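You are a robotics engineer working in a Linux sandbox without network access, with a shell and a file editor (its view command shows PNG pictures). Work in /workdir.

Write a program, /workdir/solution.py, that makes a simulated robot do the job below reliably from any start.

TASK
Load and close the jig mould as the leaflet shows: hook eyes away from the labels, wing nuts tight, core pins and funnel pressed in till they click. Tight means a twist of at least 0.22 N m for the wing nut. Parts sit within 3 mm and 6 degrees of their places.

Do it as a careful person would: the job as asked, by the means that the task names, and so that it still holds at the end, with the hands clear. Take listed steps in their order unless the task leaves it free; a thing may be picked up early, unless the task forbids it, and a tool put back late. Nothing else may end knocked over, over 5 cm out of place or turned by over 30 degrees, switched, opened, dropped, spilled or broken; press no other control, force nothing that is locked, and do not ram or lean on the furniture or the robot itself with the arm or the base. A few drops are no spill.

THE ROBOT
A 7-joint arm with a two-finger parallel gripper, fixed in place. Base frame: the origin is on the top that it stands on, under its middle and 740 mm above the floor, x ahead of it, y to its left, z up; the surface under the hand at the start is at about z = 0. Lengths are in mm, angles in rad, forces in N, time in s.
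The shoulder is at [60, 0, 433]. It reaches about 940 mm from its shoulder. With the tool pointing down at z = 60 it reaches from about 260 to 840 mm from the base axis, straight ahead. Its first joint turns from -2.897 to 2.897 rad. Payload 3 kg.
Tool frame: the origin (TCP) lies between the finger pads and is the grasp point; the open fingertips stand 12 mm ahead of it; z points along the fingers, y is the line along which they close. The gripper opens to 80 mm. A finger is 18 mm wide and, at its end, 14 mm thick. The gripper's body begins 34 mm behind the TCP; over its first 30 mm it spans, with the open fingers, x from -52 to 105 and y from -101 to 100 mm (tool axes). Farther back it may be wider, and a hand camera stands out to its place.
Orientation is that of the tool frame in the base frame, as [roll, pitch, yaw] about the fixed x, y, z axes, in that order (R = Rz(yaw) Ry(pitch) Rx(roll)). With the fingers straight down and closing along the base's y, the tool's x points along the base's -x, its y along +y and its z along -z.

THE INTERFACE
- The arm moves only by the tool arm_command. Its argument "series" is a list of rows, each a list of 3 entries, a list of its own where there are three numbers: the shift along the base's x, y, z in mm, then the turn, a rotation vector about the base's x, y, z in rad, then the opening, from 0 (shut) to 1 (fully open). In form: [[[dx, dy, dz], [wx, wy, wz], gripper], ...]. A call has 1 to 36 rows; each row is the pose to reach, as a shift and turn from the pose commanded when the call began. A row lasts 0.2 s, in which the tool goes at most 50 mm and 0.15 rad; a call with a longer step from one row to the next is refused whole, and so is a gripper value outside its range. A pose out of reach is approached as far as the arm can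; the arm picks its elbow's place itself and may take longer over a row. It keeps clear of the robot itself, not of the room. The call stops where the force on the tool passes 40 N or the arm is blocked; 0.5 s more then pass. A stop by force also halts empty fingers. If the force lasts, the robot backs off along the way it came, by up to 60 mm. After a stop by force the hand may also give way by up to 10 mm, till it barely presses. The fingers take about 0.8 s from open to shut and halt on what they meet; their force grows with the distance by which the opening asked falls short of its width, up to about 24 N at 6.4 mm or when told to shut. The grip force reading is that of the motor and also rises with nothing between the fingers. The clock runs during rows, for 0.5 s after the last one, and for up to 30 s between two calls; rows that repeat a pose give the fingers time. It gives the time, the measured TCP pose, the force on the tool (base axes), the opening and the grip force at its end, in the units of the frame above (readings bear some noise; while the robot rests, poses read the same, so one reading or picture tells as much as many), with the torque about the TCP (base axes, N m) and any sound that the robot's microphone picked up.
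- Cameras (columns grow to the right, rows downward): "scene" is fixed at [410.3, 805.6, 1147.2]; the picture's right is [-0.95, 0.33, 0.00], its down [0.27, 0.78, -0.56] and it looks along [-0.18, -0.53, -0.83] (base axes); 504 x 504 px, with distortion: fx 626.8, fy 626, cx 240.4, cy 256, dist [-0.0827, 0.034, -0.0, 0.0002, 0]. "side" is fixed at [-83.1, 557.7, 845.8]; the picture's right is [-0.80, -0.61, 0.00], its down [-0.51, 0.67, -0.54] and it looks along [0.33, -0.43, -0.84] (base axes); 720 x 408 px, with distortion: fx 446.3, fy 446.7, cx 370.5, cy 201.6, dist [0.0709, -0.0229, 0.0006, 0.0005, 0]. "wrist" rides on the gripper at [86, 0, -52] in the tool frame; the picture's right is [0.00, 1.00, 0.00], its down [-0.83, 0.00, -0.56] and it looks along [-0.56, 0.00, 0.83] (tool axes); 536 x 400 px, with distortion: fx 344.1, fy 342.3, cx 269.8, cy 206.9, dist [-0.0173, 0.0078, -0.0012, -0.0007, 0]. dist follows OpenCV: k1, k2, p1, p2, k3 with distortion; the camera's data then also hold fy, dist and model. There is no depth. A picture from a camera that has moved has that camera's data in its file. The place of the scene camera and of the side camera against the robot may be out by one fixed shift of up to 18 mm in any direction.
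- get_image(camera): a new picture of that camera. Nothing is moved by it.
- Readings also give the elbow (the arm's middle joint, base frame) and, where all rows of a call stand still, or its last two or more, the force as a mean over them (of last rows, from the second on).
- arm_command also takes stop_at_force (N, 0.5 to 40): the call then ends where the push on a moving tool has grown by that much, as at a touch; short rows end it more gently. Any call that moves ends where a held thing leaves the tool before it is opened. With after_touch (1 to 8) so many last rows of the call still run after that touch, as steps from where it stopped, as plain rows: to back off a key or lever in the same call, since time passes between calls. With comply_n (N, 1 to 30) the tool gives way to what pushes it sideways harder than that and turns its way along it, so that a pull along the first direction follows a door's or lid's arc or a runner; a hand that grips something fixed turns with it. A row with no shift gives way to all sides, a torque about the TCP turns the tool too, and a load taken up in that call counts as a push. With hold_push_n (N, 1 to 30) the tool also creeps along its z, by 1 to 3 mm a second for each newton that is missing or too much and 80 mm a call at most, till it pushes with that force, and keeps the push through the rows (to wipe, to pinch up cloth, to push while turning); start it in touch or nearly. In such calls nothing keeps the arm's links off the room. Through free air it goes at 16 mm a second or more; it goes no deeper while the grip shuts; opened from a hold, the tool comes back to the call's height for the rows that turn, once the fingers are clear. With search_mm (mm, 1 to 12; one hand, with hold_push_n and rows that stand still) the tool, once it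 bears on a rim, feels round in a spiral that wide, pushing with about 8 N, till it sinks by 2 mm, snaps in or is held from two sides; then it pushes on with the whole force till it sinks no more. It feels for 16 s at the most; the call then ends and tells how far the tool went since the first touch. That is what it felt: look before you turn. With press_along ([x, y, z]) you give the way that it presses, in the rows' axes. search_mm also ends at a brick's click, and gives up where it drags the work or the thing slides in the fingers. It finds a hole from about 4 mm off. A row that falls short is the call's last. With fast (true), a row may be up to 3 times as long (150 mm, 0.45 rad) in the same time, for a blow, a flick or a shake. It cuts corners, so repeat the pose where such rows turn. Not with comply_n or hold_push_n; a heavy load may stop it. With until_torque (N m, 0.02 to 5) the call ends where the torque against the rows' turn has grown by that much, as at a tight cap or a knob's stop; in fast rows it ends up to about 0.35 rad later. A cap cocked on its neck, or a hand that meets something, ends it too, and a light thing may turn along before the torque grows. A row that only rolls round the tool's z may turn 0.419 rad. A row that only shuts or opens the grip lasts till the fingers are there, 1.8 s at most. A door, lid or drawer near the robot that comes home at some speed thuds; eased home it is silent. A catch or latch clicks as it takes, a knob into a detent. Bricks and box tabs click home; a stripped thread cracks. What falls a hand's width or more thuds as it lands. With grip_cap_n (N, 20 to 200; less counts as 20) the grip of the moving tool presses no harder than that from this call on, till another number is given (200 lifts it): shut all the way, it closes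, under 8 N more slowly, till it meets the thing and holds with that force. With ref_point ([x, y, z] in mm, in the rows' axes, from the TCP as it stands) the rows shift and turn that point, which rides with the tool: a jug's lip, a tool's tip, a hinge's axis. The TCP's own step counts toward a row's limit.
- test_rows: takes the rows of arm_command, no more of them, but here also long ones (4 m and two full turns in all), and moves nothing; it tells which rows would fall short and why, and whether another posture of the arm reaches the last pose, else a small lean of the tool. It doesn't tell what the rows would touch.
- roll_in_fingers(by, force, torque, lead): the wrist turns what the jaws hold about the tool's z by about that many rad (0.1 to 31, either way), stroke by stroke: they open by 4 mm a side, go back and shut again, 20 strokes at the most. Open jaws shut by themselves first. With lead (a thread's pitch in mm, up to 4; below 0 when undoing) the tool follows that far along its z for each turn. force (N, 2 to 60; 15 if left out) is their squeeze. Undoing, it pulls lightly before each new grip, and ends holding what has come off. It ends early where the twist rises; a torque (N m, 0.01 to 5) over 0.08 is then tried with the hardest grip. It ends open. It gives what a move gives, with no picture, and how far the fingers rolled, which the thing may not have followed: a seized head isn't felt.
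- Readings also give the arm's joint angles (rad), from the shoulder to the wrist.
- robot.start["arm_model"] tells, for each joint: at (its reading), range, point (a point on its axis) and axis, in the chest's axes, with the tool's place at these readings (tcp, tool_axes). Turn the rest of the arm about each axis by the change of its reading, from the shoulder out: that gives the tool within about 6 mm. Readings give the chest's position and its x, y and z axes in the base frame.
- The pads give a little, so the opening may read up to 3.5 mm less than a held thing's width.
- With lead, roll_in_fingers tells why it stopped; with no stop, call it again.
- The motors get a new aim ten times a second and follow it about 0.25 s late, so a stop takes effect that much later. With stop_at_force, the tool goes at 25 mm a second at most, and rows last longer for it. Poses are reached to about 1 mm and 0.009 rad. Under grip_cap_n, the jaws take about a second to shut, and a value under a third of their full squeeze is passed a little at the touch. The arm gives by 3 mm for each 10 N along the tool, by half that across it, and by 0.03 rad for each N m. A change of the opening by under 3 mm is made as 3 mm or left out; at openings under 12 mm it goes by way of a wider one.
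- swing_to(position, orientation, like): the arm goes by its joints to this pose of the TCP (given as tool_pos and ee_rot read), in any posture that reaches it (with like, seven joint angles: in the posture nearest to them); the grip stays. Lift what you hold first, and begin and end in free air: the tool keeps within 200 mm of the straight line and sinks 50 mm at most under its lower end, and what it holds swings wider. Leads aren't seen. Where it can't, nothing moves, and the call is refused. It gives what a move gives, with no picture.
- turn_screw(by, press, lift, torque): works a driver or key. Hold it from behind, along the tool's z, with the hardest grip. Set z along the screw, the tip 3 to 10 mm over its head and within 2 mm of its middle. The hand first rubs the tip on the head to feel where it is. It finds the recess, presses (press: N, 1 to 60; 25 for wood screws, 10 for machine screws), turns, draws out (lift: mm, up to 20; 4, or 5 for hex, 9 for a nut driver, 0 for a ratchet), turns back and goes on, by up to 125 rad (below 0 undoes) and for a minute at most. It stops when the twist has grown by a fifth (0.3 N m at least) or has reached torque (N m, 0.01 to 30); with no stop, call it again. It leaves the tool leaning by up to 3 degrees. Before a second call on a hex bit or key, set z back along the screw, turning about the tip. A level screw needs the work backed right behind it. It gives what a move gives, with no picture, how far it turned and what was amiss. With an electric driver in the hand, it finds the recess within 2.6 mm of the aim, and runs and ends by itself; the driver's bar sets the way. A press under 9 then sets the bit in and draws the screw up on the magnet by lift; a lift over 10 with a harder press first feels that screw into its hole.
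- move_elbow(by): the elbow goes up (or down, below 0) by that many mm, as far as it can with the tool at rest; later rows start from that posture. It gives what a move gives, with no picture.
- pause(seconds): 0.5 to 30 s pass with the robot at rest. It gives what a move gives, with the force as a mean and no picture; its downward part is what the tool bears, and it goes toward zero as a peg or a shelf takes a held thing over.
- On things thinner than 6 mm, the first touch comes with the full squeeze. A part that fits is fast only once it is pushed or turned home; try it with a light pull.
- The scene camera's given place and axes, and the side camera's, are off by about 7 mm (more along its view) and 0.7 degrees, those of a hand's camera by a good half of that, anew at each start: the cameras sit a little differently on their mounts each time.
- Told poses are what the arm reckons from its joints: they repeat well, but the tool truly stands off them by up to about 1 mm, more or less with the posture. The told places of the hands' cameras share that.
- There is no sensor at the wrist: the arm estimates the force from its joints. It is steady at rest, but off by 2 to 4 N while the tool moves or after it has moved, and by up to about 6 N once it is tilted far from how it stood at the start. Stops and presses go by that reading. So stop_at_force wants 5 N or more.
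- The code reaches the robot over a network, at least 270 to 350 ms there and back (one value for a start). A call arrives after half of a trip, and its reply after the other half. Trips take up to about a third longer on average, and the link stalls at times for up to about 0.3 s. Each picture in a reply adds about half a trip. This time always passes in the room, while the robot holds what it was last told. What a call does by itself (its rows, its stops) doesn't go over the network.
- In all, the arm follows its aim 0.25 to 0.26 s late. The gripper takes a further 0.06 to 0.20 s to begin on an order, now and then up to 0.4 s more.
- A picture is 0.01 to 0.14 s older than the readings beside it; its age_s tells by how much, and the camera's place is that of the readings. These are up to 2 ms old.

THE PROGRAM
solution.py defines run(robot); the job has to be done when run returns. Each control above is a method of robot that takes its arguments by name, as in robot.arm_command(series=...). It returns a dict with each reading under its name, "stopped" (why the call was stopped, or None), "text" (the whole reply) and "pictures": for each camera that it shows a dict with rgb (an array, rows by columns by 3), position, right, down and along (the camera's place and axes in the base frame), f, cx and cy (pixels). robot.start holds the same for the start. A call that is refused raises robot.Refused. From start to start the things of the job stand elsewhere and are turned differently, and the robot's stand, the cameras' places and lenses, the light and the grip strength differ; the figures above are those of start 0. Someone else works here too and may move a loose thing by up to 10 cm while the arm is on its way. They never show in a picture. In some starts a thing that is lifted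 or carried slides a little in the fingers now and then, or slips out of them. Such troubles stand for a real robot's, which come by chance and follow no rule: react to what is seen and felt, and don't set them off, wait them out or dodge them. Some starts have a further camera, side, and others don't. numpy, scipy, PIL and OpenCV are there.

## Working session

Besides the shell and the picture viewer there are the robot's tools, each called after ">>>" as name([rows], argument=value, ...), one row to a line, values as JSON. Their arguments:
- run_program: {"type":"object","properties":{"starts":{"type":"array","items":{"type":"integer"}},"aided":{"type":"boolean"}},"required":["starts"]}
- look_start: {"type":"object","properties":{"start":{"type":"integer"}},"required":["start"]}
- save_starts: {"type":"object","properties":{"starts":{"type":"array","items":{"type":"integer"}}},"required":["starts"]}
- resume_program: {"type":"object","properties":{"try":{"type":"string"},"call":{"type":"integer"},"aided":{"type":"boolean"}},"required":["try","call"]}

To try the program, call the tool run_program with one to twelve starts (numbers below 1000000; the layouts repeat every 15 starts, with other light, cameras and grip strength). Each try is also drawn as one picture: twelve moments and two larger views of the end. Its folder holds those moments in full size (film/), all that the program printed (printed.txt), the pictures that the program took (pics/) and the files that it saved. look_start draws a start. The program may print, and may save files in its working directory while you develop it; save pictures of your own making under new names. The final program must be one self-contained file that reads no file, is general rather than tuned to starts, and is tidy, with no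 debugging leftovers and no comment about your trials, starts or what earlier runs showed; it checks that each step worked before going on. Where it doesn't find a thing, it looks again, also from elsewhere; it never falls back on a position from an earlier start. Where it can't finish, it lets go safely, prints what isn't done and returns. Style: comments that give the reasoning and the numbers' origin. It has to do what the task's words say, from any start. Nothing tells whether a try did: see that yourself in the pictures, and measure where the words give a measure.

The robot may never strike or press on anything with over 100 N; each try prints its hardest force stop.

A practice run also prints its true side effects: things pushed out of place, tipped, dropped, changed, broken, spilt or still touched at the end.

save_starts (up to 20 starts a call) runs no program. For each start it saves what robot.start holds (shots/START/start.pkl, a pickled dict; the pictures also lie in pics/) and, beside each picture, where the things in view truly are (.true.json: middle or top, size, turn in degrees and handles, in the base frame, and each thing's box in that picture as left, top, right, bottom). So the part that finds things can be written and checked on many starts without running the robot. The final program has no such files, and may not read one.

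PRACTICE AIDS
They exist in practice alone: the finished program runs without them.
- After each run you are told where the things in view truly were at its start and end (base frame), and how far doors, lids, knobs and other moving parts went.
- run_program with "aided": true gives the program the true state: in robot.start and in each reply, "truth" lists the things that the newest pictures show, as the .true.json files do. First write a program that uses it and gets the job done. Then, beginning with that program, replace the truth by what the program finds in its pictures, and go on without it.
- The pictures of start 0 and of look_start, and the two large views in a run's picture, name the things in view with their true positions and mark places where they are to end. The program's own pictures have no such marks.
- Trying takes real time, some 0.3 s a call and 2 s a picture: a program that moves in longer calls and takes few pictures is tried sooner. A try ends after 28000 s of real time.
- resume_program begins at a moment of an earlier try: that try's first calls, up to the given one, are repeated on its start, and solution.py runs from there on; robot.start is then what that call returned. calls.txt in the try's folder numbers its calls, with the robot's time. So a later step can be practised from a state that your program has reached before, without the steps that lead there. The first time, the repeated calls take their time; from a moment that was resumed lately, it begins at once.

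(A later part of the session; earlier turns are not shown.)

```bash
cd /workdir; cat src/d_arm.py src/e_bench.py
```

```text
# ----------------------------------------------------------------------------------------------
# The arm
# ----------------------------------------------------------------------------------------------

class Chain:
    """The arm's joints. The controller follows a path with the least joint motion, and so does this."""

    def __init__(self, start):
        model, chest = start["arm_model"], np.array(start["chest position"])
        self.zero = np.array(model["at"])
        self.low, self.high = np.array(model["range"]).T
        self.points, self.axes = np.array(model["point"]) + chest, unit(model["axis"])
        self.tcp, self.tool = np.array(model["tcp"]) + chest, np.array(model["tool_axes"]).T

    def forward(self, joints):
        """For each posture: the tool's place and axes, the Jacobian (m, rad) and the joints' places."""
        rotation, shift = np.tile(np.eye(3), (len(joints), 1, 1)), np.zeros((len(joints), 3))
        points, axes = [], []
        for point, axis, angle in zip(self.points, self.axes, (joints - self.zero).T):
            points.append(rotation @ point + shift)
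            axes.append(rotation @ axis)
            rotation = rotation @ Rotation.from_rotvec(angle[:, None] * axis).as_matrix()
            shift = points[-1] - rotation @ point
        tcp, points, axes = rotation @ self.tcp + shift, np.stack(points, 1), np.stack(axes, 1)
        jacobian = np.concatenate([np.cross(axes, tcp[:, None] - points) / 1000, axes], 2).transpose(0, 2, 1)
        return tcp, rotation @ self.tool, jacobian, points

    def follow(self, joints, path):
        """The postures at the path's end and the worst strain on the way, for each first posture."""
        joints = np.atleast_2d(joints).astype(float)
        worst = np.zeros(len(joints))
        for place in path:
            for _ in range(3):
                tcp, rotation, jacobian, points = self.forward(joints)
                spin = Rotation.from_matrix(place[:3, :3] @ rotation.transpose(0, 2, 1)).as_rotvec()
                error = np.c_[(place[:3, 3] - tcp) / 1000, spin]
                across = jacobian.transpose(0, 2, 1)
                joints = joints + (across @ np.linalg.solve(jacobian @ across + 1e-4 * np.eye(6), error[..., None]))[..., 0]
            worst = np.maximum(worst, self.strain(joints, points) + 9 * (np.abs(error).max(1) > 0.015))
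        return joints, worst

    def strain(self, joints, points):
        """0 for an easy posture, 1 and more with a joint at its end or the elbow swung down low."""
        room = np.minimum(joints - self.low, self.high - joints) - 0.03
        wanted = np.array([0.4, 0.3, 0.4, 0.15, 0.3, 0.2, 0.4])
        return np.maximum((1 - room / wanted).clip(0).max(1) ** 2, (620 - points[:, 3, 2]).clip(0) ** 2 / 220 ** 2)

    def alternatives(self, joints, place):
        """Two chains of postures, one each way, that leave the tool where it is."""
        postures = np.array([joints, joints], float)
        way = np.array([[1.0], [-1.0]]) * np.linalg.svd(self.forward(postures[:1])[2])[2][0, -1]
        chains, alive = ([], []), [True, True]
        for _ in range(40):
            free = np.linalg.svd(self.forward(postures)[2])[2][:, -1]
            way = free * np.sign((free * way).sum(1, keepdims=True))
            postures, strain = self.follow(postures + 0.15 * way, [place])
            for side in (0, 1):
                alive[side] = alive[side] and strain[side] < 1
                if alive[side]:
                    chains[side].append(postures[side])
        return chains


class Arm:
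    """Moves the tool. Every move counts from where the tool is measured to be."""

    def __init__(self, robot):
        self.robot, self.chain, self.reading = robot, Chain(robot.start), robot.start
        self.opening = min(80.0, self.width)
        self.error = np.zeros(3)  # of the told place, up to 1 mm; the latest picture's data tell it

    @property
    def place(self):
        result = pose(*self.reading["tool_pos"] + self.error)
        result[:3, :3] = Rotation.from_euler("xyz", self.reading["ee_rot"]).as_matrix()
        return result

    @property
    def height(self):
        return self.place[2, 3]

    @property
    def width(self):
        return self.reading["width"]

    @property
    def joints(self):
        return np.array(self.reading["joint angles"])

    def rows(self, poses):
        rows, start, last = [], self.place, np.zeros(3)
        for place in poses:
            spin = turn_between(start, place)
            last = min((spin, spin - 2 * PI * unit(spin)), key=lambda v: np.linalg.norm(v - last))
            shift = place[:3, 3] - start[:3, 3]
            shift = np.round(shift) if place is poses[-1] else shift  # the arm moves in whole millimetres
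            rows.append([shift.tolist(), last.tolist(), self.opening / 80])
        return rows

    def command(self, poses, **options):
        """One call with a row for each pose. Tells whether it was stopped."""
        self.reading = self.robot.arm_command(series=self.rows(poses), **options)
        return bool(self.reading["stopped"])

    def reaches(self, path):
        """Ask the robot whether it can follow the path from where it stands."""
        poses = between(self.place, path, 45)
        stride = len(poses) // 36 + 1
        reply = self.robot.test_rows(series=self.rows(poses[::-stride][::-1]))
        return "would fall short" not in reply["text"]

    def go(self, *path, step=40):
        """Move through free air, step mm in each row of 0.2 s."""
        poses = between(self.place, path, step)
        for first in range(0, len(poses), 22):  # 22 rows stay under half a turn
            part = poses[first:first + 22]
            stopped = self.command(part)
            if not stopped and distance(self.place, part[-1]) > 2:  # the arm had been sprung by a push
                stopped = self.command(between(self.place, part[-1:], step)[:22])
            if stopped or distance(self.place, part[-1]) > 4:
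                raise Trouble("the arm did not get there: " + (self.reading["stopped"] or "out of reach"))

    def rise(self, z, step=20):
        if self.height < z - 1:
            self.go(at_height(self.place, z), step=step)

    def trim(self, goal):
        """Correct the pose, unless it is within half of the arm's steps of 1 mm and 0.0087 rad."""
        spin = np.round(0.95 * turn_between(self.place, goal) / 0.0087) * 0.0087
        if not spin.any() and np.abs(goal - self.place)[:3, 3].max() < 0.56:
            return False
        trimmed = turn(spin) @ self.place
        trimmed[:3, 3] = goal[:3, 3]
        self.go(trimmed, step=10)
        return True

    def feel(self, goal, step=1.6, force=6):
        """Go straight to the goal unless something is touched, and tell whether it was.

        A touch on something rigid peaks at about 14 N for each mm of the row's length.
        """
        poses = between(self.place, [goal], step)
        return any(self.command(poses[first:first + 36], stop_at_force=force) for first in range(0, len(poses), 36))

    def lower(self, z, step=1.6, force=6):
        return self.feel(at_height(self.place, z), step, force)

    def press(self, force, rows, path=(), **options):
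        """Push downwards with that force for so many rows, then along the path. Tells whether it clicked."""
        self.command([self.place] * rows + list(path), hold_push_n=force, press_along=[0, 0, -1], **options)
        return any(sound in self.reading["text"].partition("heard")[2] for sound in ("snap", "click"))

    def ease(self):
        """Take the push off slowly, so that nothing springs: the arm gives 0.3 mm for each newton."""
        if self.reading["force"][2] > 5:
            self.command(between(self.place, [shifted(self.place, z=0.3 * (self.reading["force"][2] - 2))], 2))

    def grip(self, opening):
        self.opening = float(np.clip(opening, 0, 80))
        self.command([self.place])
        return self.width

    def swing(self, postures):
        """Go through other postures at the same tool pose, in steps that keep the tool within 5 mm."""
        position, angles = list(self.reading["tool_pos"]), list(self.reading["ee_rot"])
        for posture in postures[::-5][::-1]:
            try:
                self.reading = self.robot.swing_to(position=position, orientation=angles, like=posture.tolist())
            except self.robot.Refused:
                return

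    def routes(self, start, joints, goal, then, clear):
        """Ways from start to goal after which the poses `then` are in reach, the easiest first.

        Each is (cost, first leg, change of posture, second leg, last posture). Close to its column the
        arm must hold its wrist outwards, far away inwards; about 350 mm out the forearm is upright and
        either is possible, so the posture is changed there.
        """
        here, there = to_polar(start), to_polar(goal)
        rest = between(goal, then, 40)
        found = []
        for way in (0, 1):
            change = wrapped(there[3] - here[3])
            there[3] = here[3] + change - way * 2 * PI * np.sign(change)
            effort = 0.05 * abs(there[3] - here[3])
            direct = arc(here, there)
            if clear(direct):
                end, strain = self.chain.follow(joints, direct + rest)
                found.append((strain[0] + effort, strain[0], direct, [], [], end[0]))
                if found[-1][0] < 0.3:
                    break
            for radius in (350, 270):
                middle = np.r_[radius, (here + there)[1:4] / 2, 0, 0]
                first, second = arc(here, middle), arc(middle, there)
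                halfway, first_strain = self.chain.follow(joints, first)
                if first_strain[0] >= 1 or not clear(first + second):
                    continue
                chains = self.chain.alternatives(halfway[0], first[-1])
                swings = [[]] + [chain[:k + 1] for chain in chains for k in range(1, len(chain), 2)]
                ends, strains = self.chain.follow([(swing or halfway)[-1] for swing in swings], second + rest)
                for swing, end, strain in zip(swings, ends, np.maximum(strains, first_strain[0])):
                    found.append((strain + effort + 0.15 + 0.01 * len(swing), strain, first, swing, second, end))
        # The last joint's range is lopsided: with the fifth wound the other way, little of it is left.
        found.sort(key=lambda route: route[0] + 0.2 * max(0, route[-1][4] - 0.5))
        return [route[:1] + route[2:] for route in found if route[1] < 1]

    def travel(self, goal, then, clear, step=40):
        """Take the easiest route that the robot itself finds in reach."""
        for _ in range(2):
            for _, first, swing, second, _ in self.routes(self.place, self.joints, goal, then, clear)[:6]:
                if self.reaches(first + ([] if swing else second + list(then))):
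                    self.go(*first, step=step)
                    self.swing(swing)
                    if swing and not self.reaches(second + list(then)):
                        break
                    return self.go(*second, step=step)
            else:
                break
        raise NoWay("no way to that pose")



# ----------------------------------------------------------------------------------------------
# What stands where
# ----------------------------------------------------------------------------------------------

# The wrist camera's told pose on the hand: it looks 0.597 rad away from the fingers' direction.
TOLD_MOUNT = pose(86.2, 0, -51.9) @ turn([0, -0.597, 0]) @ pose(yaw=PI / 2)
# The hand behind the fingers: its body in two steps, the box on its back, the camera and the wrist.
HAND = boxes((-22, 22, -101, 101, -60, -34), (-32, 32, -101, 101, -100, -50), (-52, -28, -17, 17, -78, -44),
             (22, 105, -16, 16, -66, -34), (-46, 46, -46, 46, -220, -100))
# The robot's own plate, which hangs over the table, and its column with the 30 mm that the controller keeps.
STAND = boxes((-200, 149, -130, 220, 75, 100), (-10, 162, -60, 60, 115, 430), (-10, 135, -100, 100, 115, 430))
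CARRY = 115  # at this height every load passes over the studs and nuts, and the arm still reaches its own foot


def finger_boxes(opening):
    return np.vstack([boxes((-9, 9, *sorted((side * opening / 2, side * (opening / 2 + out))), z0, z1))
                      for side in (-1, 1) for out, z0, z1 in ((14.5, -6, 12), (20, -16, -6), (27, -34, -16))])


class Thing:
    """Something on the table. Once it is in the mould, `seat` is its pose in the mould's frame."""

    def __init__(self, name, shape, place):
        self.name, self.shape, self.place, self.seat = name, shape, place, None
        self.home = place


class Bench:
    """The things on the table as the camera has found them, and what the hand holds."""

    def __init__(self, robot, arm):
        self.robot, self.arm, self.mount, self.wood = robot, arm, TOLD_MOUNT, None
        self.things, self.views, self.mould, self.held, self.in_hand = [], [], None, None, None
        self.strangers = np.zeros((0, 4, 3))  # boxes round whatever else stands near

    def look(self, without=None):
        picture = self.robot.get_image(camera="wrist")["pictures"]["wrist"]
        camera = pose(*picture["position"])
        camera[:3, :3] = Rotation.from_matrix(np.array([picture[axis] for axis in ("right", "down", "along")]).T).as_matrix()
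        tool = camera @ inverse(TOLD_MOUNT)
        self.arm.error = tool[:3, 3] - self.arm.reading["tool_pos"]
        if self.held:
            self.held.place = tool @ self.in_hand
        return View(picture, tool, self.arm.width, self.mount, self.wood, [thing for thing in self.things if thing is not without])

    def loose(self, name):
        return [thing for thing in self.things if thing.name == name and thing.seat is None]

    def seated(self, name=None):
        return [thing for thing in self.things if thing.seat is not None and name in (None, thing.name)]

    # --- room for the hand

    def obstacles(self, *but):
        return np.vstack([STAND] + [moved(thing.place, thing.shape.boxes) for thing in self.things
                                    if thing is not self.held and thing not in but])

    def clear(self, path):
        """Whether the hand and its load pass everything that is known by 2 mm or more."""
        solids = [HAND, finger_boxes(self.arm.width)] + ([moved(self.in_hand, self.held.shape.boxes)] if self.held else [])
        solids, obstacles = np.vstack(solids), self.obstacles()
        return all(gap(moved(place, solids), obstacles) > 2 for place in between(path[0], path, 25))

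    def travel(self, goal, then=()):
        self.arm.travel(goal, then, self.clear, 30 if self.held else 40)

    # --- looking round

    def look_down_at(self, x, y):
        """A picture of that spot from 330 mm, above the leaflets; None if the arm cannot get there.

        The camera looks straight down, except far out, where the arm's reach ends.
        """
        radius, azimuth = to_polar(pose(x, y))[:2]
        for lean in np.clip((820 - radius) / 300, 0, 1) * np.array([0.597, 0.3, 0]):
            camera = hand(0, 0, 330, 0, lean) @ TOLD_MOUNT
            ahead = camera[0, 3] - camera[2, 3] * camera[0, 2] / camera[2, 2]
            try:
                self.climb()
                self.travel(from_polar([max(radius, 315) - ahead, azimuth, 330, azimuth, 0, lean]))
                return self.look()
            except NoWay:
                continue
        return None

    def climb(self):
        """Come up to the height of the survey, away from the column and from the leaflet."""
        if self.arm.height < 200:
            azimuth = to_polar(self.arm.place)[1]
            for aside in (0, 0.4, -0.4, 0.8, -0.8):
                goal = from_polar([350, azimuth + aside, CARRY, azimuth + aside, 0, 0])
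                if self.clear([goal, at_height(goal, 330)]):
                    self.travel(goal, [at_height(goal, 330)])
                    break
        self.arm.rise(330, 40)

    def descend(self):
        """Come down to the carrying height where there is room."""
        azimuth = to_polar(self.mould.place)[1]
        for aside in (0, 0.4, -0.4, 0.8, -0.8):
            goal = from_polar([350, azimuth + aside, CARRY, azimuth + aside, 0, 0])
            if self.clear([at_height(goal, 330), goal]) and gap(moved(goal, HAND), self.strangers) > 30:
                self.travel(at_height(goal, 300), [goal])
                return self.arm.go(goal)
        raise Trouble("no room to bring the hand down")

    def views_of(self, spots):
        """Pictures of the spots, taken in one sweep round the robot from its nearer end."""
        spots = sorted(spots, key=lambda spot: to_polar(pose(*spot))[1])
        ends = [abs(to_polar(pose(*spot))[1] - to_polar(self.arm.place)[1]) for spot in (spots[0], spots[-1])]
        views = [self.look_down_at(*spot) for spot in (spots if ends[0] <= ends[1] else spots[::-1])]
        return [view for view in views if view]

    def sightings(self, kind, views, heights=None):
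        """The poses at which the views show a kind of thing that is not yet known, the surest first."""
        found = []
        for view, height in itertools.product(views, heights or [kind.height]):
            eye = view.camera[:3, 3]
            for score, place in view.search(kind, height, view.middle(), 380):
                top = apply(place, kind.rings[0][1].mean(0))
                behind = (eye + (top - eye) * (eye[2] + 2) / (eye[2] - top[2]))[None]
                if not any(thing.shape.hides(apply(inverse(thing.place), behind), apply(inverse(thing.place), eye), 2)[0]
                           for thing in self.things if thing.place[2, 3] + thing.shape.top > height + 3):
                    found.append((score, place))
        # What stands at the height that was assumed is seen at the same place from elsewhere.
        ranked = [(score + 0.3 * max([other for other, there in found if there is not place and distance(there, place) < 4],
                                     default=0), place) for score, place in found if score > 0.48]
        places = []
        for _, place in sorted(ranked, key=lambda sighting: -sighting[0]):
            if all(distance(place, other) > 18 for other in places):
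                places.append(place)
        return places

    def enter(self, wanted, views):
        """Add the things that the views show, up to the wanted numbers. Tells whether all are known."""
        for name, count in wanted.items():
            missing = count - len(self.loose(name))
            if missing > 0:
                self.things += [Thing(name, KINDS[name].shape, place) for place in self.sightings(KINDS[name], views)[:missing]]
        return all(len(self.loose(name)) == count for name, count in wanted.items())

    def find_mould(self):
        """Look round the robot till the mould's base is seen, and calibrate the camera on the way."""
        views = []
        for radius, degrees in ((320, (-90, -55, -20, 15, 50)), (580, range(-100, 61, 27)), (380, (-160, -125, 85, 120, 155))):
            views += self.views_of([AXIS + radius * np.array([np.cos(a), np.sin(a)]) for a in np.radians(degrees)])
            # Most of what is seen is the table's top; all tints are judged against its colour.
            self.wood = np.median([chroma(view.image[::4, ::4]) for view in views], (0, 1, 2))
            for view in views:
                view.wood = self.wood
            self.mount = calibrate(views, TOLD_MOUNT)
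            if self.enter({"mould base": 1}, views):
                self.mould = self.things[0]
                return views
        raise Trouble("the mould's base was not found")

    def find_mould_again(self):
        """Seek the mould round its last place, by its cover once that is on."""
        top = self.uppermost()
        for x, y in ((0, 0), (0, 90), (-110, 40), (110, 40)):
            view = self.look_down_at(*apply(self.mould.place, (x, y, 0))[:2])
            if view is None:
                continue
            if self.fit_mould(view) > 0.4:
                return
            view.things = []
            for score, place in view.search(KINDS[top.name], top.place[2, 3], top.place[:2, 3], 150)[:1]:
                if score > 0.35:
                    self.move_mould(at_height(place, 0))
                    self.mould.home = self.mould.place
                    return
        raise Trouble("the mould was not found again")

    def survey(self, wanted):
        """Find the wanted loose things anew: round the mould first, then further out, then by the robot."""
        first = self.mould is None
        views = self.find_mould() if first else self.find_mould_again() or []
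        self.things = [thing for thing in self.things if thing.name not in wanted or thing.seat is not None]
        rounds = [[(-290, -60), (-290, 120), (0, 190), (280, 100), (280, -60)],
                  [(-430, -150), (-450, 50), (-330, 270), (-130, 60), (130, 60), (330, 270), (450, 50), (430, -170)]]
        for spots in rounds:
            views += self.views_of(apply(self.mould.place, [(*spot, 0) for spot in spots])[:, :2])
            if first and spots is rounds[0]:
                self.mount = calibrate(views, self.mount, [(BASE, self.mould.place)])
                self.enter({"leaflet": 1}, views)
            if self.enter(wanted, views):
                break
        self.views = views
        self.enter_rack(views)
        if first:
            self.enter_strangers(views)
        self.descend()

    def enter_rack(self, views):
        """The hooks' rack lies under any hook that waits, in one of four ways."""
        places = [at_height(hook.place @ pose(-x), 0) for hook in self.loose("hook")[:1] for x in POCKETS]
        fits = [(support * len(view.visible_edges(RACK, place)), place) for view in views for guess in places
                for place, support in [view.fit(RACK, guess, [3, 3, 0, 0, 0, 0.03])]]
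        if fits:
            place = max(fits, key=lambda fit: fit[0])[1]
            if not self.loose("rack"):
                self.things.append(Thing("rack", RACK, place))
            self.loose("rack")[0].place = place

    def enter_strangers(self, views):
        """Put boxes round the spots near the parts through which no view sees the table's wood."""
        parts = np.array([thing.place[:2, 3] for thing in self.things if thing.name != "leaflet"])
        spots = dots(*(np.arange(low - 200, high + 200, 15) for low, high in zip(parts.min(0), parts.max(0))), 0)
        spots = spots[np.linalg.norm(spots[:, None, :2] - parts, axis=2).min(1) < 200]
        for middle, *edges in self.obstacles():
            flat = np.array([edge * (1, 1, 0) for edge in edges if np.hypot(*edge[:2]) > 1])
            along = np.abs((spots - middle) @ unit(flat).T) - np.linalg.norm(flat, axis=1)
            spots = spots[along.max(1) > 45]
        heights = np.zeros(len(spots))
        standing = np.ones(len(spots), bool)
        for z in (10, 50, 90, 130):
            shown, free = np.zeros(len(spots), bool), np.zeros(len(spots), bool)
            for view in views:
                shows = view.shows(spots + (0, 0, z))
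                shown |= shows
                free |= shows & (view.likeness(("wood", ring(4, z)), np.c_[spots, heights * 0]) > 0.3)
            standing &= ~free & (shown | (z > 10))
            heights[standing] = z + 30
        self.strangers = boxes(*[(x - 8, x + 8, y - 8, y + 8, 0, top) for (x, y, _), top in zip(spots, heights) if top])

    # --- measuring from close by

    def measure(self, thing, reach=12):
        """Measure a loose thing anew. Tells whether it is still within reach of where it was."""
        twist = 0.3 * bool(KINDS[thing.name].period)
        place, support = self.look(without=thing).locate(thing.shape, thing.place, reach, twist, [3, 3, 0, 0, 0, twist / 4])
        if support > 0.45:
            thing.place = place
        return support > 0.45

    def follow(self, thing, riders, reach):
        """Measure a thing that is slid about, and move what lies on it along."""
        self.arm.grip(80)
        place, support = self.look(without=thing).locate(thing.shape, thing.place, reach, reach / 50, [2, 2, 0, 0, 0, 0.03])
        if support < 0.3:
            raise Lost(f"the {thing.name} is not where it was")
        for member in (*riders, thing):
            member.place = place @ inverse(thing.place) @ member.place

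    def measure_mould(self, view, reach=20):
        """Measure the mould anew. Tells whether it is still within reach of where it was."""
        before, top = self.mould.place, self.uppermost()
        if self.fit_mould(view) > 0.4:
            return True
        place, _ = view.locate(top.shape, top.place, reach, 0.1, [2, 2, 0, 0, 0, 0.03], top)
        self.move_mould(at_height(place, before[2, 3]))
        if self.fit_mould(view) > 0.45:
            return True
        self.move_mould(before)
        return False

    def uppermost(self):
        return (self.seated("cover") or [self.mould])[0]

    def fit_mould(self, view):
        """Fit the base together with all that is seated in it, and give the share of edges explained."""
        start = self.mould.place
        members = [(self.mould, np.eye(4))] + [(thing, thing.seat) for thing in self.seated() if thing.shape in (COVER, INSERT)]
        sights = [(view, thing.shape, lambda change, seat=seat: adjusted(start, change) @ seat, thing) for thing, seat in members]
        change, support = fit_edges(sights, [3, 3, 0.6, 0.003, 0.003, 0.02], (7, 5, 3, 2, 1.5, 1.5))
        counts = [len(view.visible_edges(shape, placing(change), but)) for _, shape, placing, but in sights]
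        support = np.dot(support, counts) / max(sum(counts), 1)
        if support > 0.4:
            self.move_mould(adjusted(start, change))
        return support

    def move_mould(self, place):
        """It stands on the table, whose height the arm knows to about 1 mm."""
        self.mould.place = pose(*place[:2, 3], np.clip(place[2, 3], -1.2, 1.2), yaw_of(place))
        for thing in self.seated():
            thing.place = self.mould.place @ thing.seat

    def measure_held(self, view):
        """Find the load's pose in the hand, and give the share of its edges that is explained.

        It is taken to be where it was, unless a slide or a turn between the pads fits clearly better.
        """
        thing = self.held

        def fitted(start, doubt):
            sight = view, thing.shape, lambda change: adjusted(view.tool, change) @ start, thing
            change, support = fit_edges([sight], doubt, (4, 2.5, 1.5, 1.5))
            return support[0], adjusted(np.eye(4), change) @ start

        def oddness(in_hand):
            """A part seen end on looks alike when it is turned and when it is shifted; the lesser move is believed."""
            return 0.01 * distance(in_hand, self.in_hand) + 0.6 * np.linalg.norm(turn_between(in_hand, self.in_hand))

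        support, in_hand = fitted(self.in_hand, [0.6, 0.3, 0.4, 0.008, 0.012, 0.008])
        slides = np.array([pose(x, 0, z) @ turn([0, pitch, 0]) @ self.in_hand for x in np.arange(-16, 16.1)
                           for z in np.arange(-5, 14.1) for pitch in np.arange(-0.42, 0.43, 0.07)])
        edges = view.visible_edges(thing.shape, thing.place, thing)
        scores = view.agreement(edges[::len(edges) // 90 + 1], view.tool @ slides, 1.5).reshape(-1, 13)
        level = slides.reshape(-1, 13, 4, 4)[np.argsort(-scores[:, 6])[:9:3], 6]
        merit = support - oddness(in_hand) + 0.06
        for slide in (*level, *slides[np.argsort(-scores.ravel())[:40:8]]):
            other_support, other = fitted(slide, [1.5, 0.3, 1.5, 0.01, 0.04, 0.01])
            if other_support - oddness(other) > merit:
                merit, support, in_hand = other_support - oddness(other), other_support, other
        self.in_hand, thing.place = in_hand, view.tool @ in_hand
        return support
```

```bash
cd /workdir; cat src/a_geometry.py src/b_shapes.py
```

```text
"""Load and close the jig mould.

The leaflet's order is kept: inserts, hooks, dowels, cover, washers, wing nuts, core pins, funnel.

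Everything is measured with the wrist camera, by fitting the edges of the parts' shapes to its
pictures. A part is measured from close by before it is gripped, then again in the fingers together
with the mould, and a third time in its place after it was let go. Lengths are in mm, angles in rad,
forces in N. A pose is a 4 x 4 matrix in the robot's base frame unless its name says otherwise.
"""
import itertools

import cv2
import numpy as np
from scipy.ndimage import map_coordinates
from scipy.spatial.transform import Rotation

PI = np.pi
inverse = np.linalg.inv


class Trouble(Exception):
    """A step did not work out; the caller may try it again or give up."""


class NoWay(Trouble):
    """The arm cannot get to a pose."""


class Lost(Trouble):
    """A thing is not where it was thought to be."""


# ----------------------------------------------------------------------------------------------
# Poses and boxes
# ----------------------------------------------------------------------------------------------

DOWN = np.diag([-1.0, 1.0, -1.0, 1.0])  # the tool with its fingers down and its camera towards -x
AXIS = np.array([60.0, 0.0])  # where the arm's first joint stands


def pose(x=0.0, y=0.0, z=0.0, yaw=0.0):
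    c, s = np.cos(yaw), np.sin(yaw)
    return np.array([[c, -s, 0, x], [s, c, 0, y], [0, 0, 1, z], [0, 0, 0, 1.0]])


def turn(vector):
    """The pose that turns by a rotation vector."""
    result = np.eye(4)
    result[:3, :3] = cv2.Rodrigues(np.array(vector, float))[0]
    return result


def hand(x, y, z, yaw, lean=0.0):
    """A tool pose; at yaw 0 the camera is on the -x side, and a lean over 0 lifts the camera."""
    return pose(x, y, z, yaw) @ DOWN @ turn([0, lean, 0])


def shifted(place, x=0.0, y=0.0, z=0.0):
    """The pose moved along the base's axes."""
    return pose(x, y, z) @ place


def at_height(place, z):
    return shifted(place, z=z - place[2, 3])


def spun(place, angle):
    """The pose turned about the upright through its own origin."""
    return pose(*place[:3, 3], angle) @ pose(*-place[:3, 3]) @ place


def apply(place, points):
    return np.asarray(points, float) @ place[:3, :3].T + place[:3, 3]


def yaw_of(place):
    """The heading, taken from the y axis, which a lean of the hand leaves level."""
    return np.arctan2(-place[0, 1], place[1, 1])


def tilt_of(place):
    return np.arccos(min(1.0, abs(place[2, 2])))


def turn_between(a, b):
    return Rotation.from_matrix(b[:3, :3] @ a[:3, :3].T).as_rotvec()


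def distance(a, b):
    return np.linalg.norm(a[:3, 3] - b[:3, 3])


def wrapped(angle):
    return (angle + PI) % (2 * PI) - PI


def unit(vectors):
    vectors = np.asarray(vectors, float)
    return vectors / np.maximum(np.linalg.norm(vectors, axis=-1, keepdims=True), 1e-9)


def between(start, path, step, step_angle=0.13):
    """Poses along straight lines through the path, at most step mm and step_angle rad apart."""
    poses = []
    for end in path:
        spin, shift = turn_between(start, end), end[:3, 3] - start[:3, 3]
        count = int(np.ceil(max(np.linalg.norm(shift) / step, np.linalg.norm(spin) / step_angle, 1)))
        for share in np.arange(1, count + 1) / count:
            poses.append(turn(spin * share) @ start)
            poses[-1][:3, 3] = start[:3, 3] + shift * share
        start = end
    return poses


def to_polar(place):
    """Radius and azimuth about the arm's axis, height, yaw, and the tilt about the tool's x and y."""
    x, y = place[:2, 3] - AXIS
    tipping = np.cross([0, 0, -1.0], place[:3, 2])
    tipping = unit(tipping) * np.arccos(np.clip(-place[2, 2], -1, 1))
    upright = turn(-tipping) @ place
    return np.r_[np.hypot(x, y), np.arctan2(y, x), place[2, 3], yaw_of(upright), (tipping @ upright[:3, :3])[:2]]


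def from_polar(values):
    radius, azimuth, z, yaw, roll, lean = values
    x, y = AXIS + radius * np.array([np.cos(azimuth), np.sin(azimuth)])
    return pose(x, y, z, yaw) @ DOWN @ turn([roll, lean, 0])


def arc(start, end):
    """Poses between two polar ones: the way leads round the robot, not through it."""
    change = np.abs(end - start)
    length = np.linalg.norm([change[0], change[1] * max(start[0], end[0]), change[2]])
    count = int(np.ceil(max(length / 40, np.linalg.norm(change[3:]) / 0.12, 1)))
    return [from_polar(start + (end - start) * k / count) for k in range(1, count + 1)]


def boxes(*spans):
    """Boxes from (x0, x1, y0, y1, z0, z1), each as four rows: middle, then three half edges."""
    spans = np.array(spans, float).reshape(-1, 3, 2)
    return np.concatenate([spans.mean(2)[:, None], np.diff(spans) / 2 * np.eye(3)], 1)


def moved(place, solids):
    result = solids @ place[:3, :3].T
    result[:, 0] += place[:3, 3]
    return result


def gap(first, second):
    """The least distance between two sets of boxes (a lower bound, by separating axes)."""
    if not len(first) or not len(second):
        return np.inf
    sizes = [np.linalg.norm(solids[:, 1:], axis=(1, 2)) for solids in (first, second)]
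    rough = np.linalg.norm(first[:, None, 0] - second[None, :, 0], axis=2) - sizes[0][:, None] - sizes[1]
    i, j = np.nonzero(rough <= max(rough.min(), 30))
    a, b = first[i], second[j]
    axes = unit(np.concatenate([a[:, 1:], b[:, 1:], np.cross(a[:, 1:, None], b[:, None, 1:]).reshape(-1, 9, 3)], 1))
    reach = np.abs(axes @ np.concatenate([a[:, 1:], b[:, 1:]], 1).transpose(0, 2, 1)).sum(2)
    apart = np.abs(np.einsum("nak,nk->na", axes, a[:, 0] - b[:, 0])) - reach
    return np.where(reach > 1e-3, apart, -np.inf).max(1).min()


# ----------------------------------------------------------------------------------------------
# The shapes of the things, measured in pictures of them. The origin is under a thing's middle;
# on the mould, x runs along the row of pockets and y away from the labels.
# ----------------------------------------------------------------------------------------------

def line(start, end, step=4.0):
    """Samples of an edge, each as a point and a direction. Corners are left out: they are blurred."""
    start, end = np.array(start, float), np.array(end, float)
    count = max(1, round(np.linalg.norm(end - start) / step))
    shares = (np.arange(count)[:, None] + 0.5) / count
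    return np.c_[start + (end - start) * shares, np.tile(unit(end - start), (count, 1))]


def outline(corners, z, step=4.0):
    return np.vstack([line((*a, z), (*b, z), step) for a, b in zip(corners, corners[1:])])


def rectangle(x0, x1, y0, y1, z, step=4.0):
    return outline([(x0, y0), (x1, y0), (x1, y1), (x0, y1), (x0, y0)], z, step)


def circle(x, y, z, radius, count=16, first=0.0, last=2 * PI):
    angles = first + (np.arange(count) + 0.5) * (last - first) / count
    c, s = np.cos(angles), np.sin(angles)
    return np.c_[x + radius * c, y + radius * s, 0 * c + z, -s, c, 0 * c]


class Shape:
    """Sharp edges, and the solid blocks, upright rounds (x, y, radius, z0, z1) and wire of a thing."""

    def __init__(self, edges=(), blocks=(), rounds=(), wire=None, bounds=None):
        self.edges = np.vstack([np.zeros((0, 6)), *edges])
        self.blocks, self.rounds, self.wire = np.reshape(blocks, (-1, 6)), np.reshape(rounds, (-1, 5)), wire
        solids = [*self.blocks, *[(x - r, x + r, y - r, y + r, z0, z1) for x, y, r, z0, z1 in self.rounds]]
        self.boxes = boxes(*solids) if bounds is None else bounds
        self.top = (self.boxes[:, 0, 2] + np.abs(self.boxes[:, 1:, 2]).sum(1)).max()

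    def contours(self, eye):
        """The sharp edges, and the outlines of the round pieces as seen from the eye."""
        edges = [self.edges]
        for x, y, radius, z0, z1 in self.rounds:
            away = np.hypot(eye[0] - x, eye[1] - y)
            if away > 2 * radius:
                for angle in np.arctan2(eye[1] - y, eye[0] - x) + np.arccos(radius / away) * np.array([-1, 1]):
                    side = x + radius * np.cos(angle), y + radius * np.sin(angle)
                    edges.append(line((*side, z0 + 1.5), (*side, z1 - 1.5), 2.5))
        if self.wire is not None:
            aside = WIRE_RADIUS * unit(np.cross(self.wire[:, 3:], eye - self.wire[:, :3]))
            edges += [self.wire + np.c_[side * aside, 0 * aside] for side in (-1, 1)]
        return np.vstack(edges)

    def hides(self, points, eye, margin):
        """Which points lie behind the thing, grown by the margin, as seen from the eye."""
        ray = eye - points
        ray[np.abs(ray) < 1e-6] = 1e-6
        hidden = np.zeros(len(points), bool)
        for block in self.blocks:
            a, b = (block[::2] - margin - points) / ray, (block[1::2] + margin - points) / ray
            hidden |= np.minimum(a, b).max(1).clip(0) < np.maximum(a, b).min(1).clip(None, 1)
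        for x, y, radius, z0, z1 in self.rounds:
            a, b = (z0 - margin - points[:, 2]) / ray[:, 2], (z1 + margin - points[:, 2]) / ray[:, 2]
            first, last = np.minimum(a, b).clip(0), np.maximum(a, b).clip(None, 1)
            nearest = (((x, y) - points[:, :2]) * ray[:, :2]).sum(1) / (ray[:, :2] ** 2).sum(1)
            closest = points[:, :2] + np.clip(nearest, first, last)[:, None] * ray[:, :2]
            hidden |= (first < last) & (np.linalg.norm(closest - (x, y), axis=1) < radius + margin)
        return hidden


POCKETS = (-72.0, -24.0, 24.0, 72.0)
ENDS = (-113.0, 113.0)  # x of the studs and of the dowels
STUD_Y, DOWEL_Y, LABEL_Y, BOSS_Y = -20.0, 24.0, -45.0, -10.0
PIN_X, PIN_Y = -5.0, 23.2  # a core pin's hole, from the middle of its pocket
WIRE_RADIUS = 1.0

BASE = Shape([rectangle(-130, 130, -52, 52, 26, 6)]
             + [rectangle(x - 16.65, x + 16.65, -36.6, 36.6, 26, 8) for x in POCKETS]
             + [rectangle(x - 17.9, x + 17.9, -50.5, -39.3, 26, 7) for x in POCKETS]
             + [circle(x, DOWEL_Y, 26, 6.25) for x in ENDS],
             [(-130, 130, -52, 52, 0, 26)], [(x, STUD_Y, 3.9, 26, 63) for x in ENDS])
INSERT = Shape([outline([(side * x, y) for x, y in corners], 18, 3) for side in (-1, 1) for corners in
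                ([(0, -36), (16, -36), (16, -3), (11.7, -3), (11.7, -31.8), (0, -31.8)],
                 [(0, 36), (16, 36), (16, 15), (11.7, 15), (11.7, 29.2), (0, 29.2)])]
               + [circle(0, -20, 18, 5.7), *[line((-16, y, 0), (16, y, 0), 3) for y in (-36, 36)]]
               + [line((x, y, 0), (x, y, 18), 2) for x in (-16, 16) for y in (-36, 36)],
               [(-16, 16, -36, 36, 0, 15), (-16, 16, -36, -31.8, 0, 18), (-16, 16, 29.2, 36, 0, 18)],
               bounds=boxes((-16, 16, -36, 36, 0, 18)))
HOOK = Shape(wire=np.vstack([line((-9, 26, 1.1), (-9, -16.5, 1.1), 2.5), circle(0, -16.5, 1.1, 9, 12, PI, 2 * PI),
                             line((9, -16.5, 1.1), (8.4, -10, 1.1), 2.5), line((-8, 27, 1.1), (2, 27, 1.1), 1.2),
                             circle(5.9, 27, 1.1, 2.9, 10, -2.4, 2.4)]), bounds=boxes((-10, 10, -26.5, 30.5, 0, 2.2)))
DOWEL = Shape([circle(0, 0, 40, 4.5), circle(0, 0, 38.5, 6), circle(0, 0, 1.3, 6, 24)], rounds=[(0, 0, 6, 1.3, 38.5)],
              bounds=boxes((-6, 6, -6, 6, 0, 40)))
COVER = Shape([rectangle(-130, 130, -38, 38, 10, 5), circle(0, BOSS_Y, 31, 16, 20), circle(0, BOSS_Y, 31, 6.2, 10),
               circle(0, BOSS_Y, 10, 16, 20)]
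              + [circle(x, y, 10, r) for x in ENDS for y, r in ((DOWEL_Y, 6.26), (STUD_Y, 4.67))]
              + [circle(x + PIN_X, PIN_Y, 10, 1.95, 8) for x in POCKETS],
              [(-130, 130, -38, 38, 0, 10)], [(0, BOSS_Y, 16, 10, 31)])
WASHER = Shape([circle(0, 0, 8, 10.35, 28), circle(0, 0, 8, 5.3, 20), circle(0, 0, 0.5, 11, 28)], rounds=[(0, 0, 11, 0, 7.5)])
WING = [(8, 1.7), (11.7, 2), (18.9, 10), (18.9, 18), (16, 21), (10.8, 20.5), (7, 11)]  # its outline, as (x, z)
NUT = Shape([circle(0, 0, 11, 7.3, 28), circle(0, 0, 11, 5.2, 20), circle(0, 0, 0.5, 8, 28)]
            + [line((side * x0, y, z0), (side * x1, y, z1), 3) for side in (-1, 1) for y in (-2, 2)
               for (x0, z0), (x1, z1) in zip(WING, WING[1:])]
            + [line((side * x, -1.5, z), (side * x, 1.5, z), 1.5) for side in (-1, 1) for x, z in WING[1:-1]],
            [(*sorted((side * x0, side * x1)), -2, 2, z0, z1) for side in (-1, 1) for x0, x1, z0, z1 in
             ((7, 12, 2, 12), (10, 19, 10, 18), (11, 16, 6.5, 20.6))],
            [(0, 0, 8, 0, 10.5)], bounds=boxes((-19, 19, -2, 2, 0, 21), (-8, 8, -8, 8, 0, 11)))
PIN = Shape([circle(0, 0, 15, 6.3, 24), circle(0, 0, 14.3, 7, 24), circle(0, 0, 0.3, 7, 24)],  # the origin is under its head
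            rounds=[(0, 0, 7, 0, 14.3)])
FUNNEL = Shape([circle(0, 0, 20, 15, 28), circle(0, 0, 20, 12.35, 24)],  # the origin is under its cup
               bounds=boxes((-15, 15, -15, 15, 0, 20)))
RACK = Shape([rectangle(-88, 88, -30, -8, 18, 6), rectangle(-88, 88, 21, 34, 18, 6)],
             bounds=boxes((-88, 88, -30, -8, 0, 18), (-88, 88, 21, 34, 0, 18), (-88, 88, -30, 34, 0, 6)))


SLOPE = np.array([0, np.sin(PI / 6), np.cos(PI / 6)])  # the leaflet leans back by 30 degrees
LEAFLET = Shape([line((-208, 0, 1), (208, 0, 1), 8)]
                + [line((x, 0, 1), (x, 0, 1) + 150 * SLOPE, 5) for x in (-208, 208)],
                bounds=np.array([[153 * SLOPE, (212, 0, 0), 155 * SLOPE, np.cross((2, 0, 0), SLOPE)],
                                 *boxes(*[(-212, 212, y, 180, 0, 1.7 * y) for y in (30, 60, 90, 120)])]))


def fingers(opening):
    """The fingers in the tool's frame. The edges are those of their faces towards the camera."""
    edges, blocks = [], []
    for side in (-1, 1):
        y = side * opening / 2
        edges += [line((8.75, y + side * out, 7), (8.75, y + side * out, -6), 1.3) for out in (9.4, 14.25)]
        edges.append(line((8.75, y + side * 2, 9.3), (8.75, y + side * 9, 9.3), 0.7))
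        blocks += [(-9, 9, *sorted((y, y + side * 14.5)), -8, 10),
                   (-10.5, 10.5, *sorted((y + side * 4, y + side * 27)), -34, -6)]
    return Shape(edges, blocks)


def ring(radius, z, x=0.0, y=0.0, count=8):
    return circle(x, y, z, radius, count)[:, :3]


def dots(xs, ys, z):
    return np.array([(x, y, z) for x in xs for y in ys], float)


class Kind:
    """A sort of thing, and how to know it by its colours.

    It waits at `height`, looks the same after a turn of `period` (0 if it is round) and is sought on
    a lattice of `step`. `rings` and `patches` are (tint, points); the rings lie round one upright, so
    they can be checked before the thing's turn is known.
    """

    def __init__(self, name, shape, height, period, step, rings, patches=()):
        self.name, self.shape, self.height, self.period, self.step = name, shape, height, period, step
        self.rings, self.patches, self.pivot = list(rings), list(patches), rings[0][1].mean(0) * (1, 1, 0)
        self.radius = np.linalg.norm(shape.contours(np.array([0, 0, 1e3]))[:, :2] - self.pivot[:2], axis=1).max()


INSERT_TINTS = ("red", "blue", "yellow", "green")
KINDS = {kind.name: kind for kind in [
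    Kind("mould base", BASE, 0, 2 * PI, 7, [("grey", ring(4, 26))],
         [("grey", dots((-122, 122), (-44, 0, 44), 26)), ("grey", dots((-72, -24, 24, 72), (44,), 26)),
          ("not grey", dots([x + aside for x in POCKETS for aside in (-13, 13)], (LABEL_Y,), 26)),
          ("grey", dots((-48, 0, 48), (LABEL_Y,), 26))]),
    Kind("cover", COVER, 0, 2 * PI, 4, [("dark", ring(11, 31, y=BOSS_Y)), ("grey", ring(11, 31, y=BOSS_Y)),
                                        ("not dark", ring(50, 10, y=BOSS_Y))],
         [("grey", dots((-123, -70, 70, 123), (-32, 0, 32), 10)), ("not grey", dots((-142, 142), (-25, 0, 25), 0))]),
    *[Kind(tint + " insert", INSERT, 0, 2 * PI, 2, [("grey", ring(2, 18, y=-20, count=4)), (tint, ring(11, 18, y=-20))],
           [(tint, dots((-12, 12), (0, 16, 32), 18))]) for tint in INSERT_TINTS],
    Kind("hook", HOOK, 18.3, 2 * PI, 1.3, [("thin", dots((0,), (-25.5,), 1.1)), ("wood", ring(16, 1.1, y=-25.5))],
         [("thin", HOOK.wire[17:29:2, :3]), ("thin", dots((-5, 0, 3, 8), (27,), 1.1)),
          ("thin", dots((-9,), (-14, -10, 4, 14, 22, 25), 1.1)), ("not thin", dots((-13.5, -4.5), (-15, 5, 14, 22), 1.1))]),
    Kind("dowel", DOWEL, 7, 0, 1.5, [("grey", ring(2.5, 40)), ("wood", ring(16, 40, count=12))]),
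    Kind("washer", WASHER, 0, 0, 1.5, [("yellow", ring(7.7, 8, count=12)), ("wood", ring(19, 4, count=12))]),
    Kind("wing nut", NUT, 0, PI, 1.5, [("not wood", ring(6, 11, count=12)), ("wood", ring(27, 10, count=12))],
         [("steel", np.vstack([ring(6, 11), dots((-15, -13, 13, 15), (0,), 19)]))]),
    Kind("core pin", PIN, 18, 0, 1.5, [("grey", ring(4.5, 15)), ("white", ring(4.5, 15)), ("wood", ring(19, 10, count=12))]),
    Kind("funnel", FUNNEL, 18, 0, 2, [("orange", ring(12, 20, count=12)), ("not orange", ring(25, 18, count=12))]),
    Kind("leaflet", LEAFLET, 0, 2 * PI, 8, [("grey", dots((0,), (4,), 7))],
         [("wood", dots((-200, -160, 160, 200), (-8,), 0)), ("grey", dots((-199, -100, 100, 199), (4,), 7)),
          ("grey", np.vstack([dots((-199, -100, 0, 100, 199), (up / 2,), up * 0.87) for up in (50, 100)])),
          ("not grey", np.vstack([dots((-220, 220), (0,), 0), dots((-220, 220), (15,), 26)]))]),
]}
```

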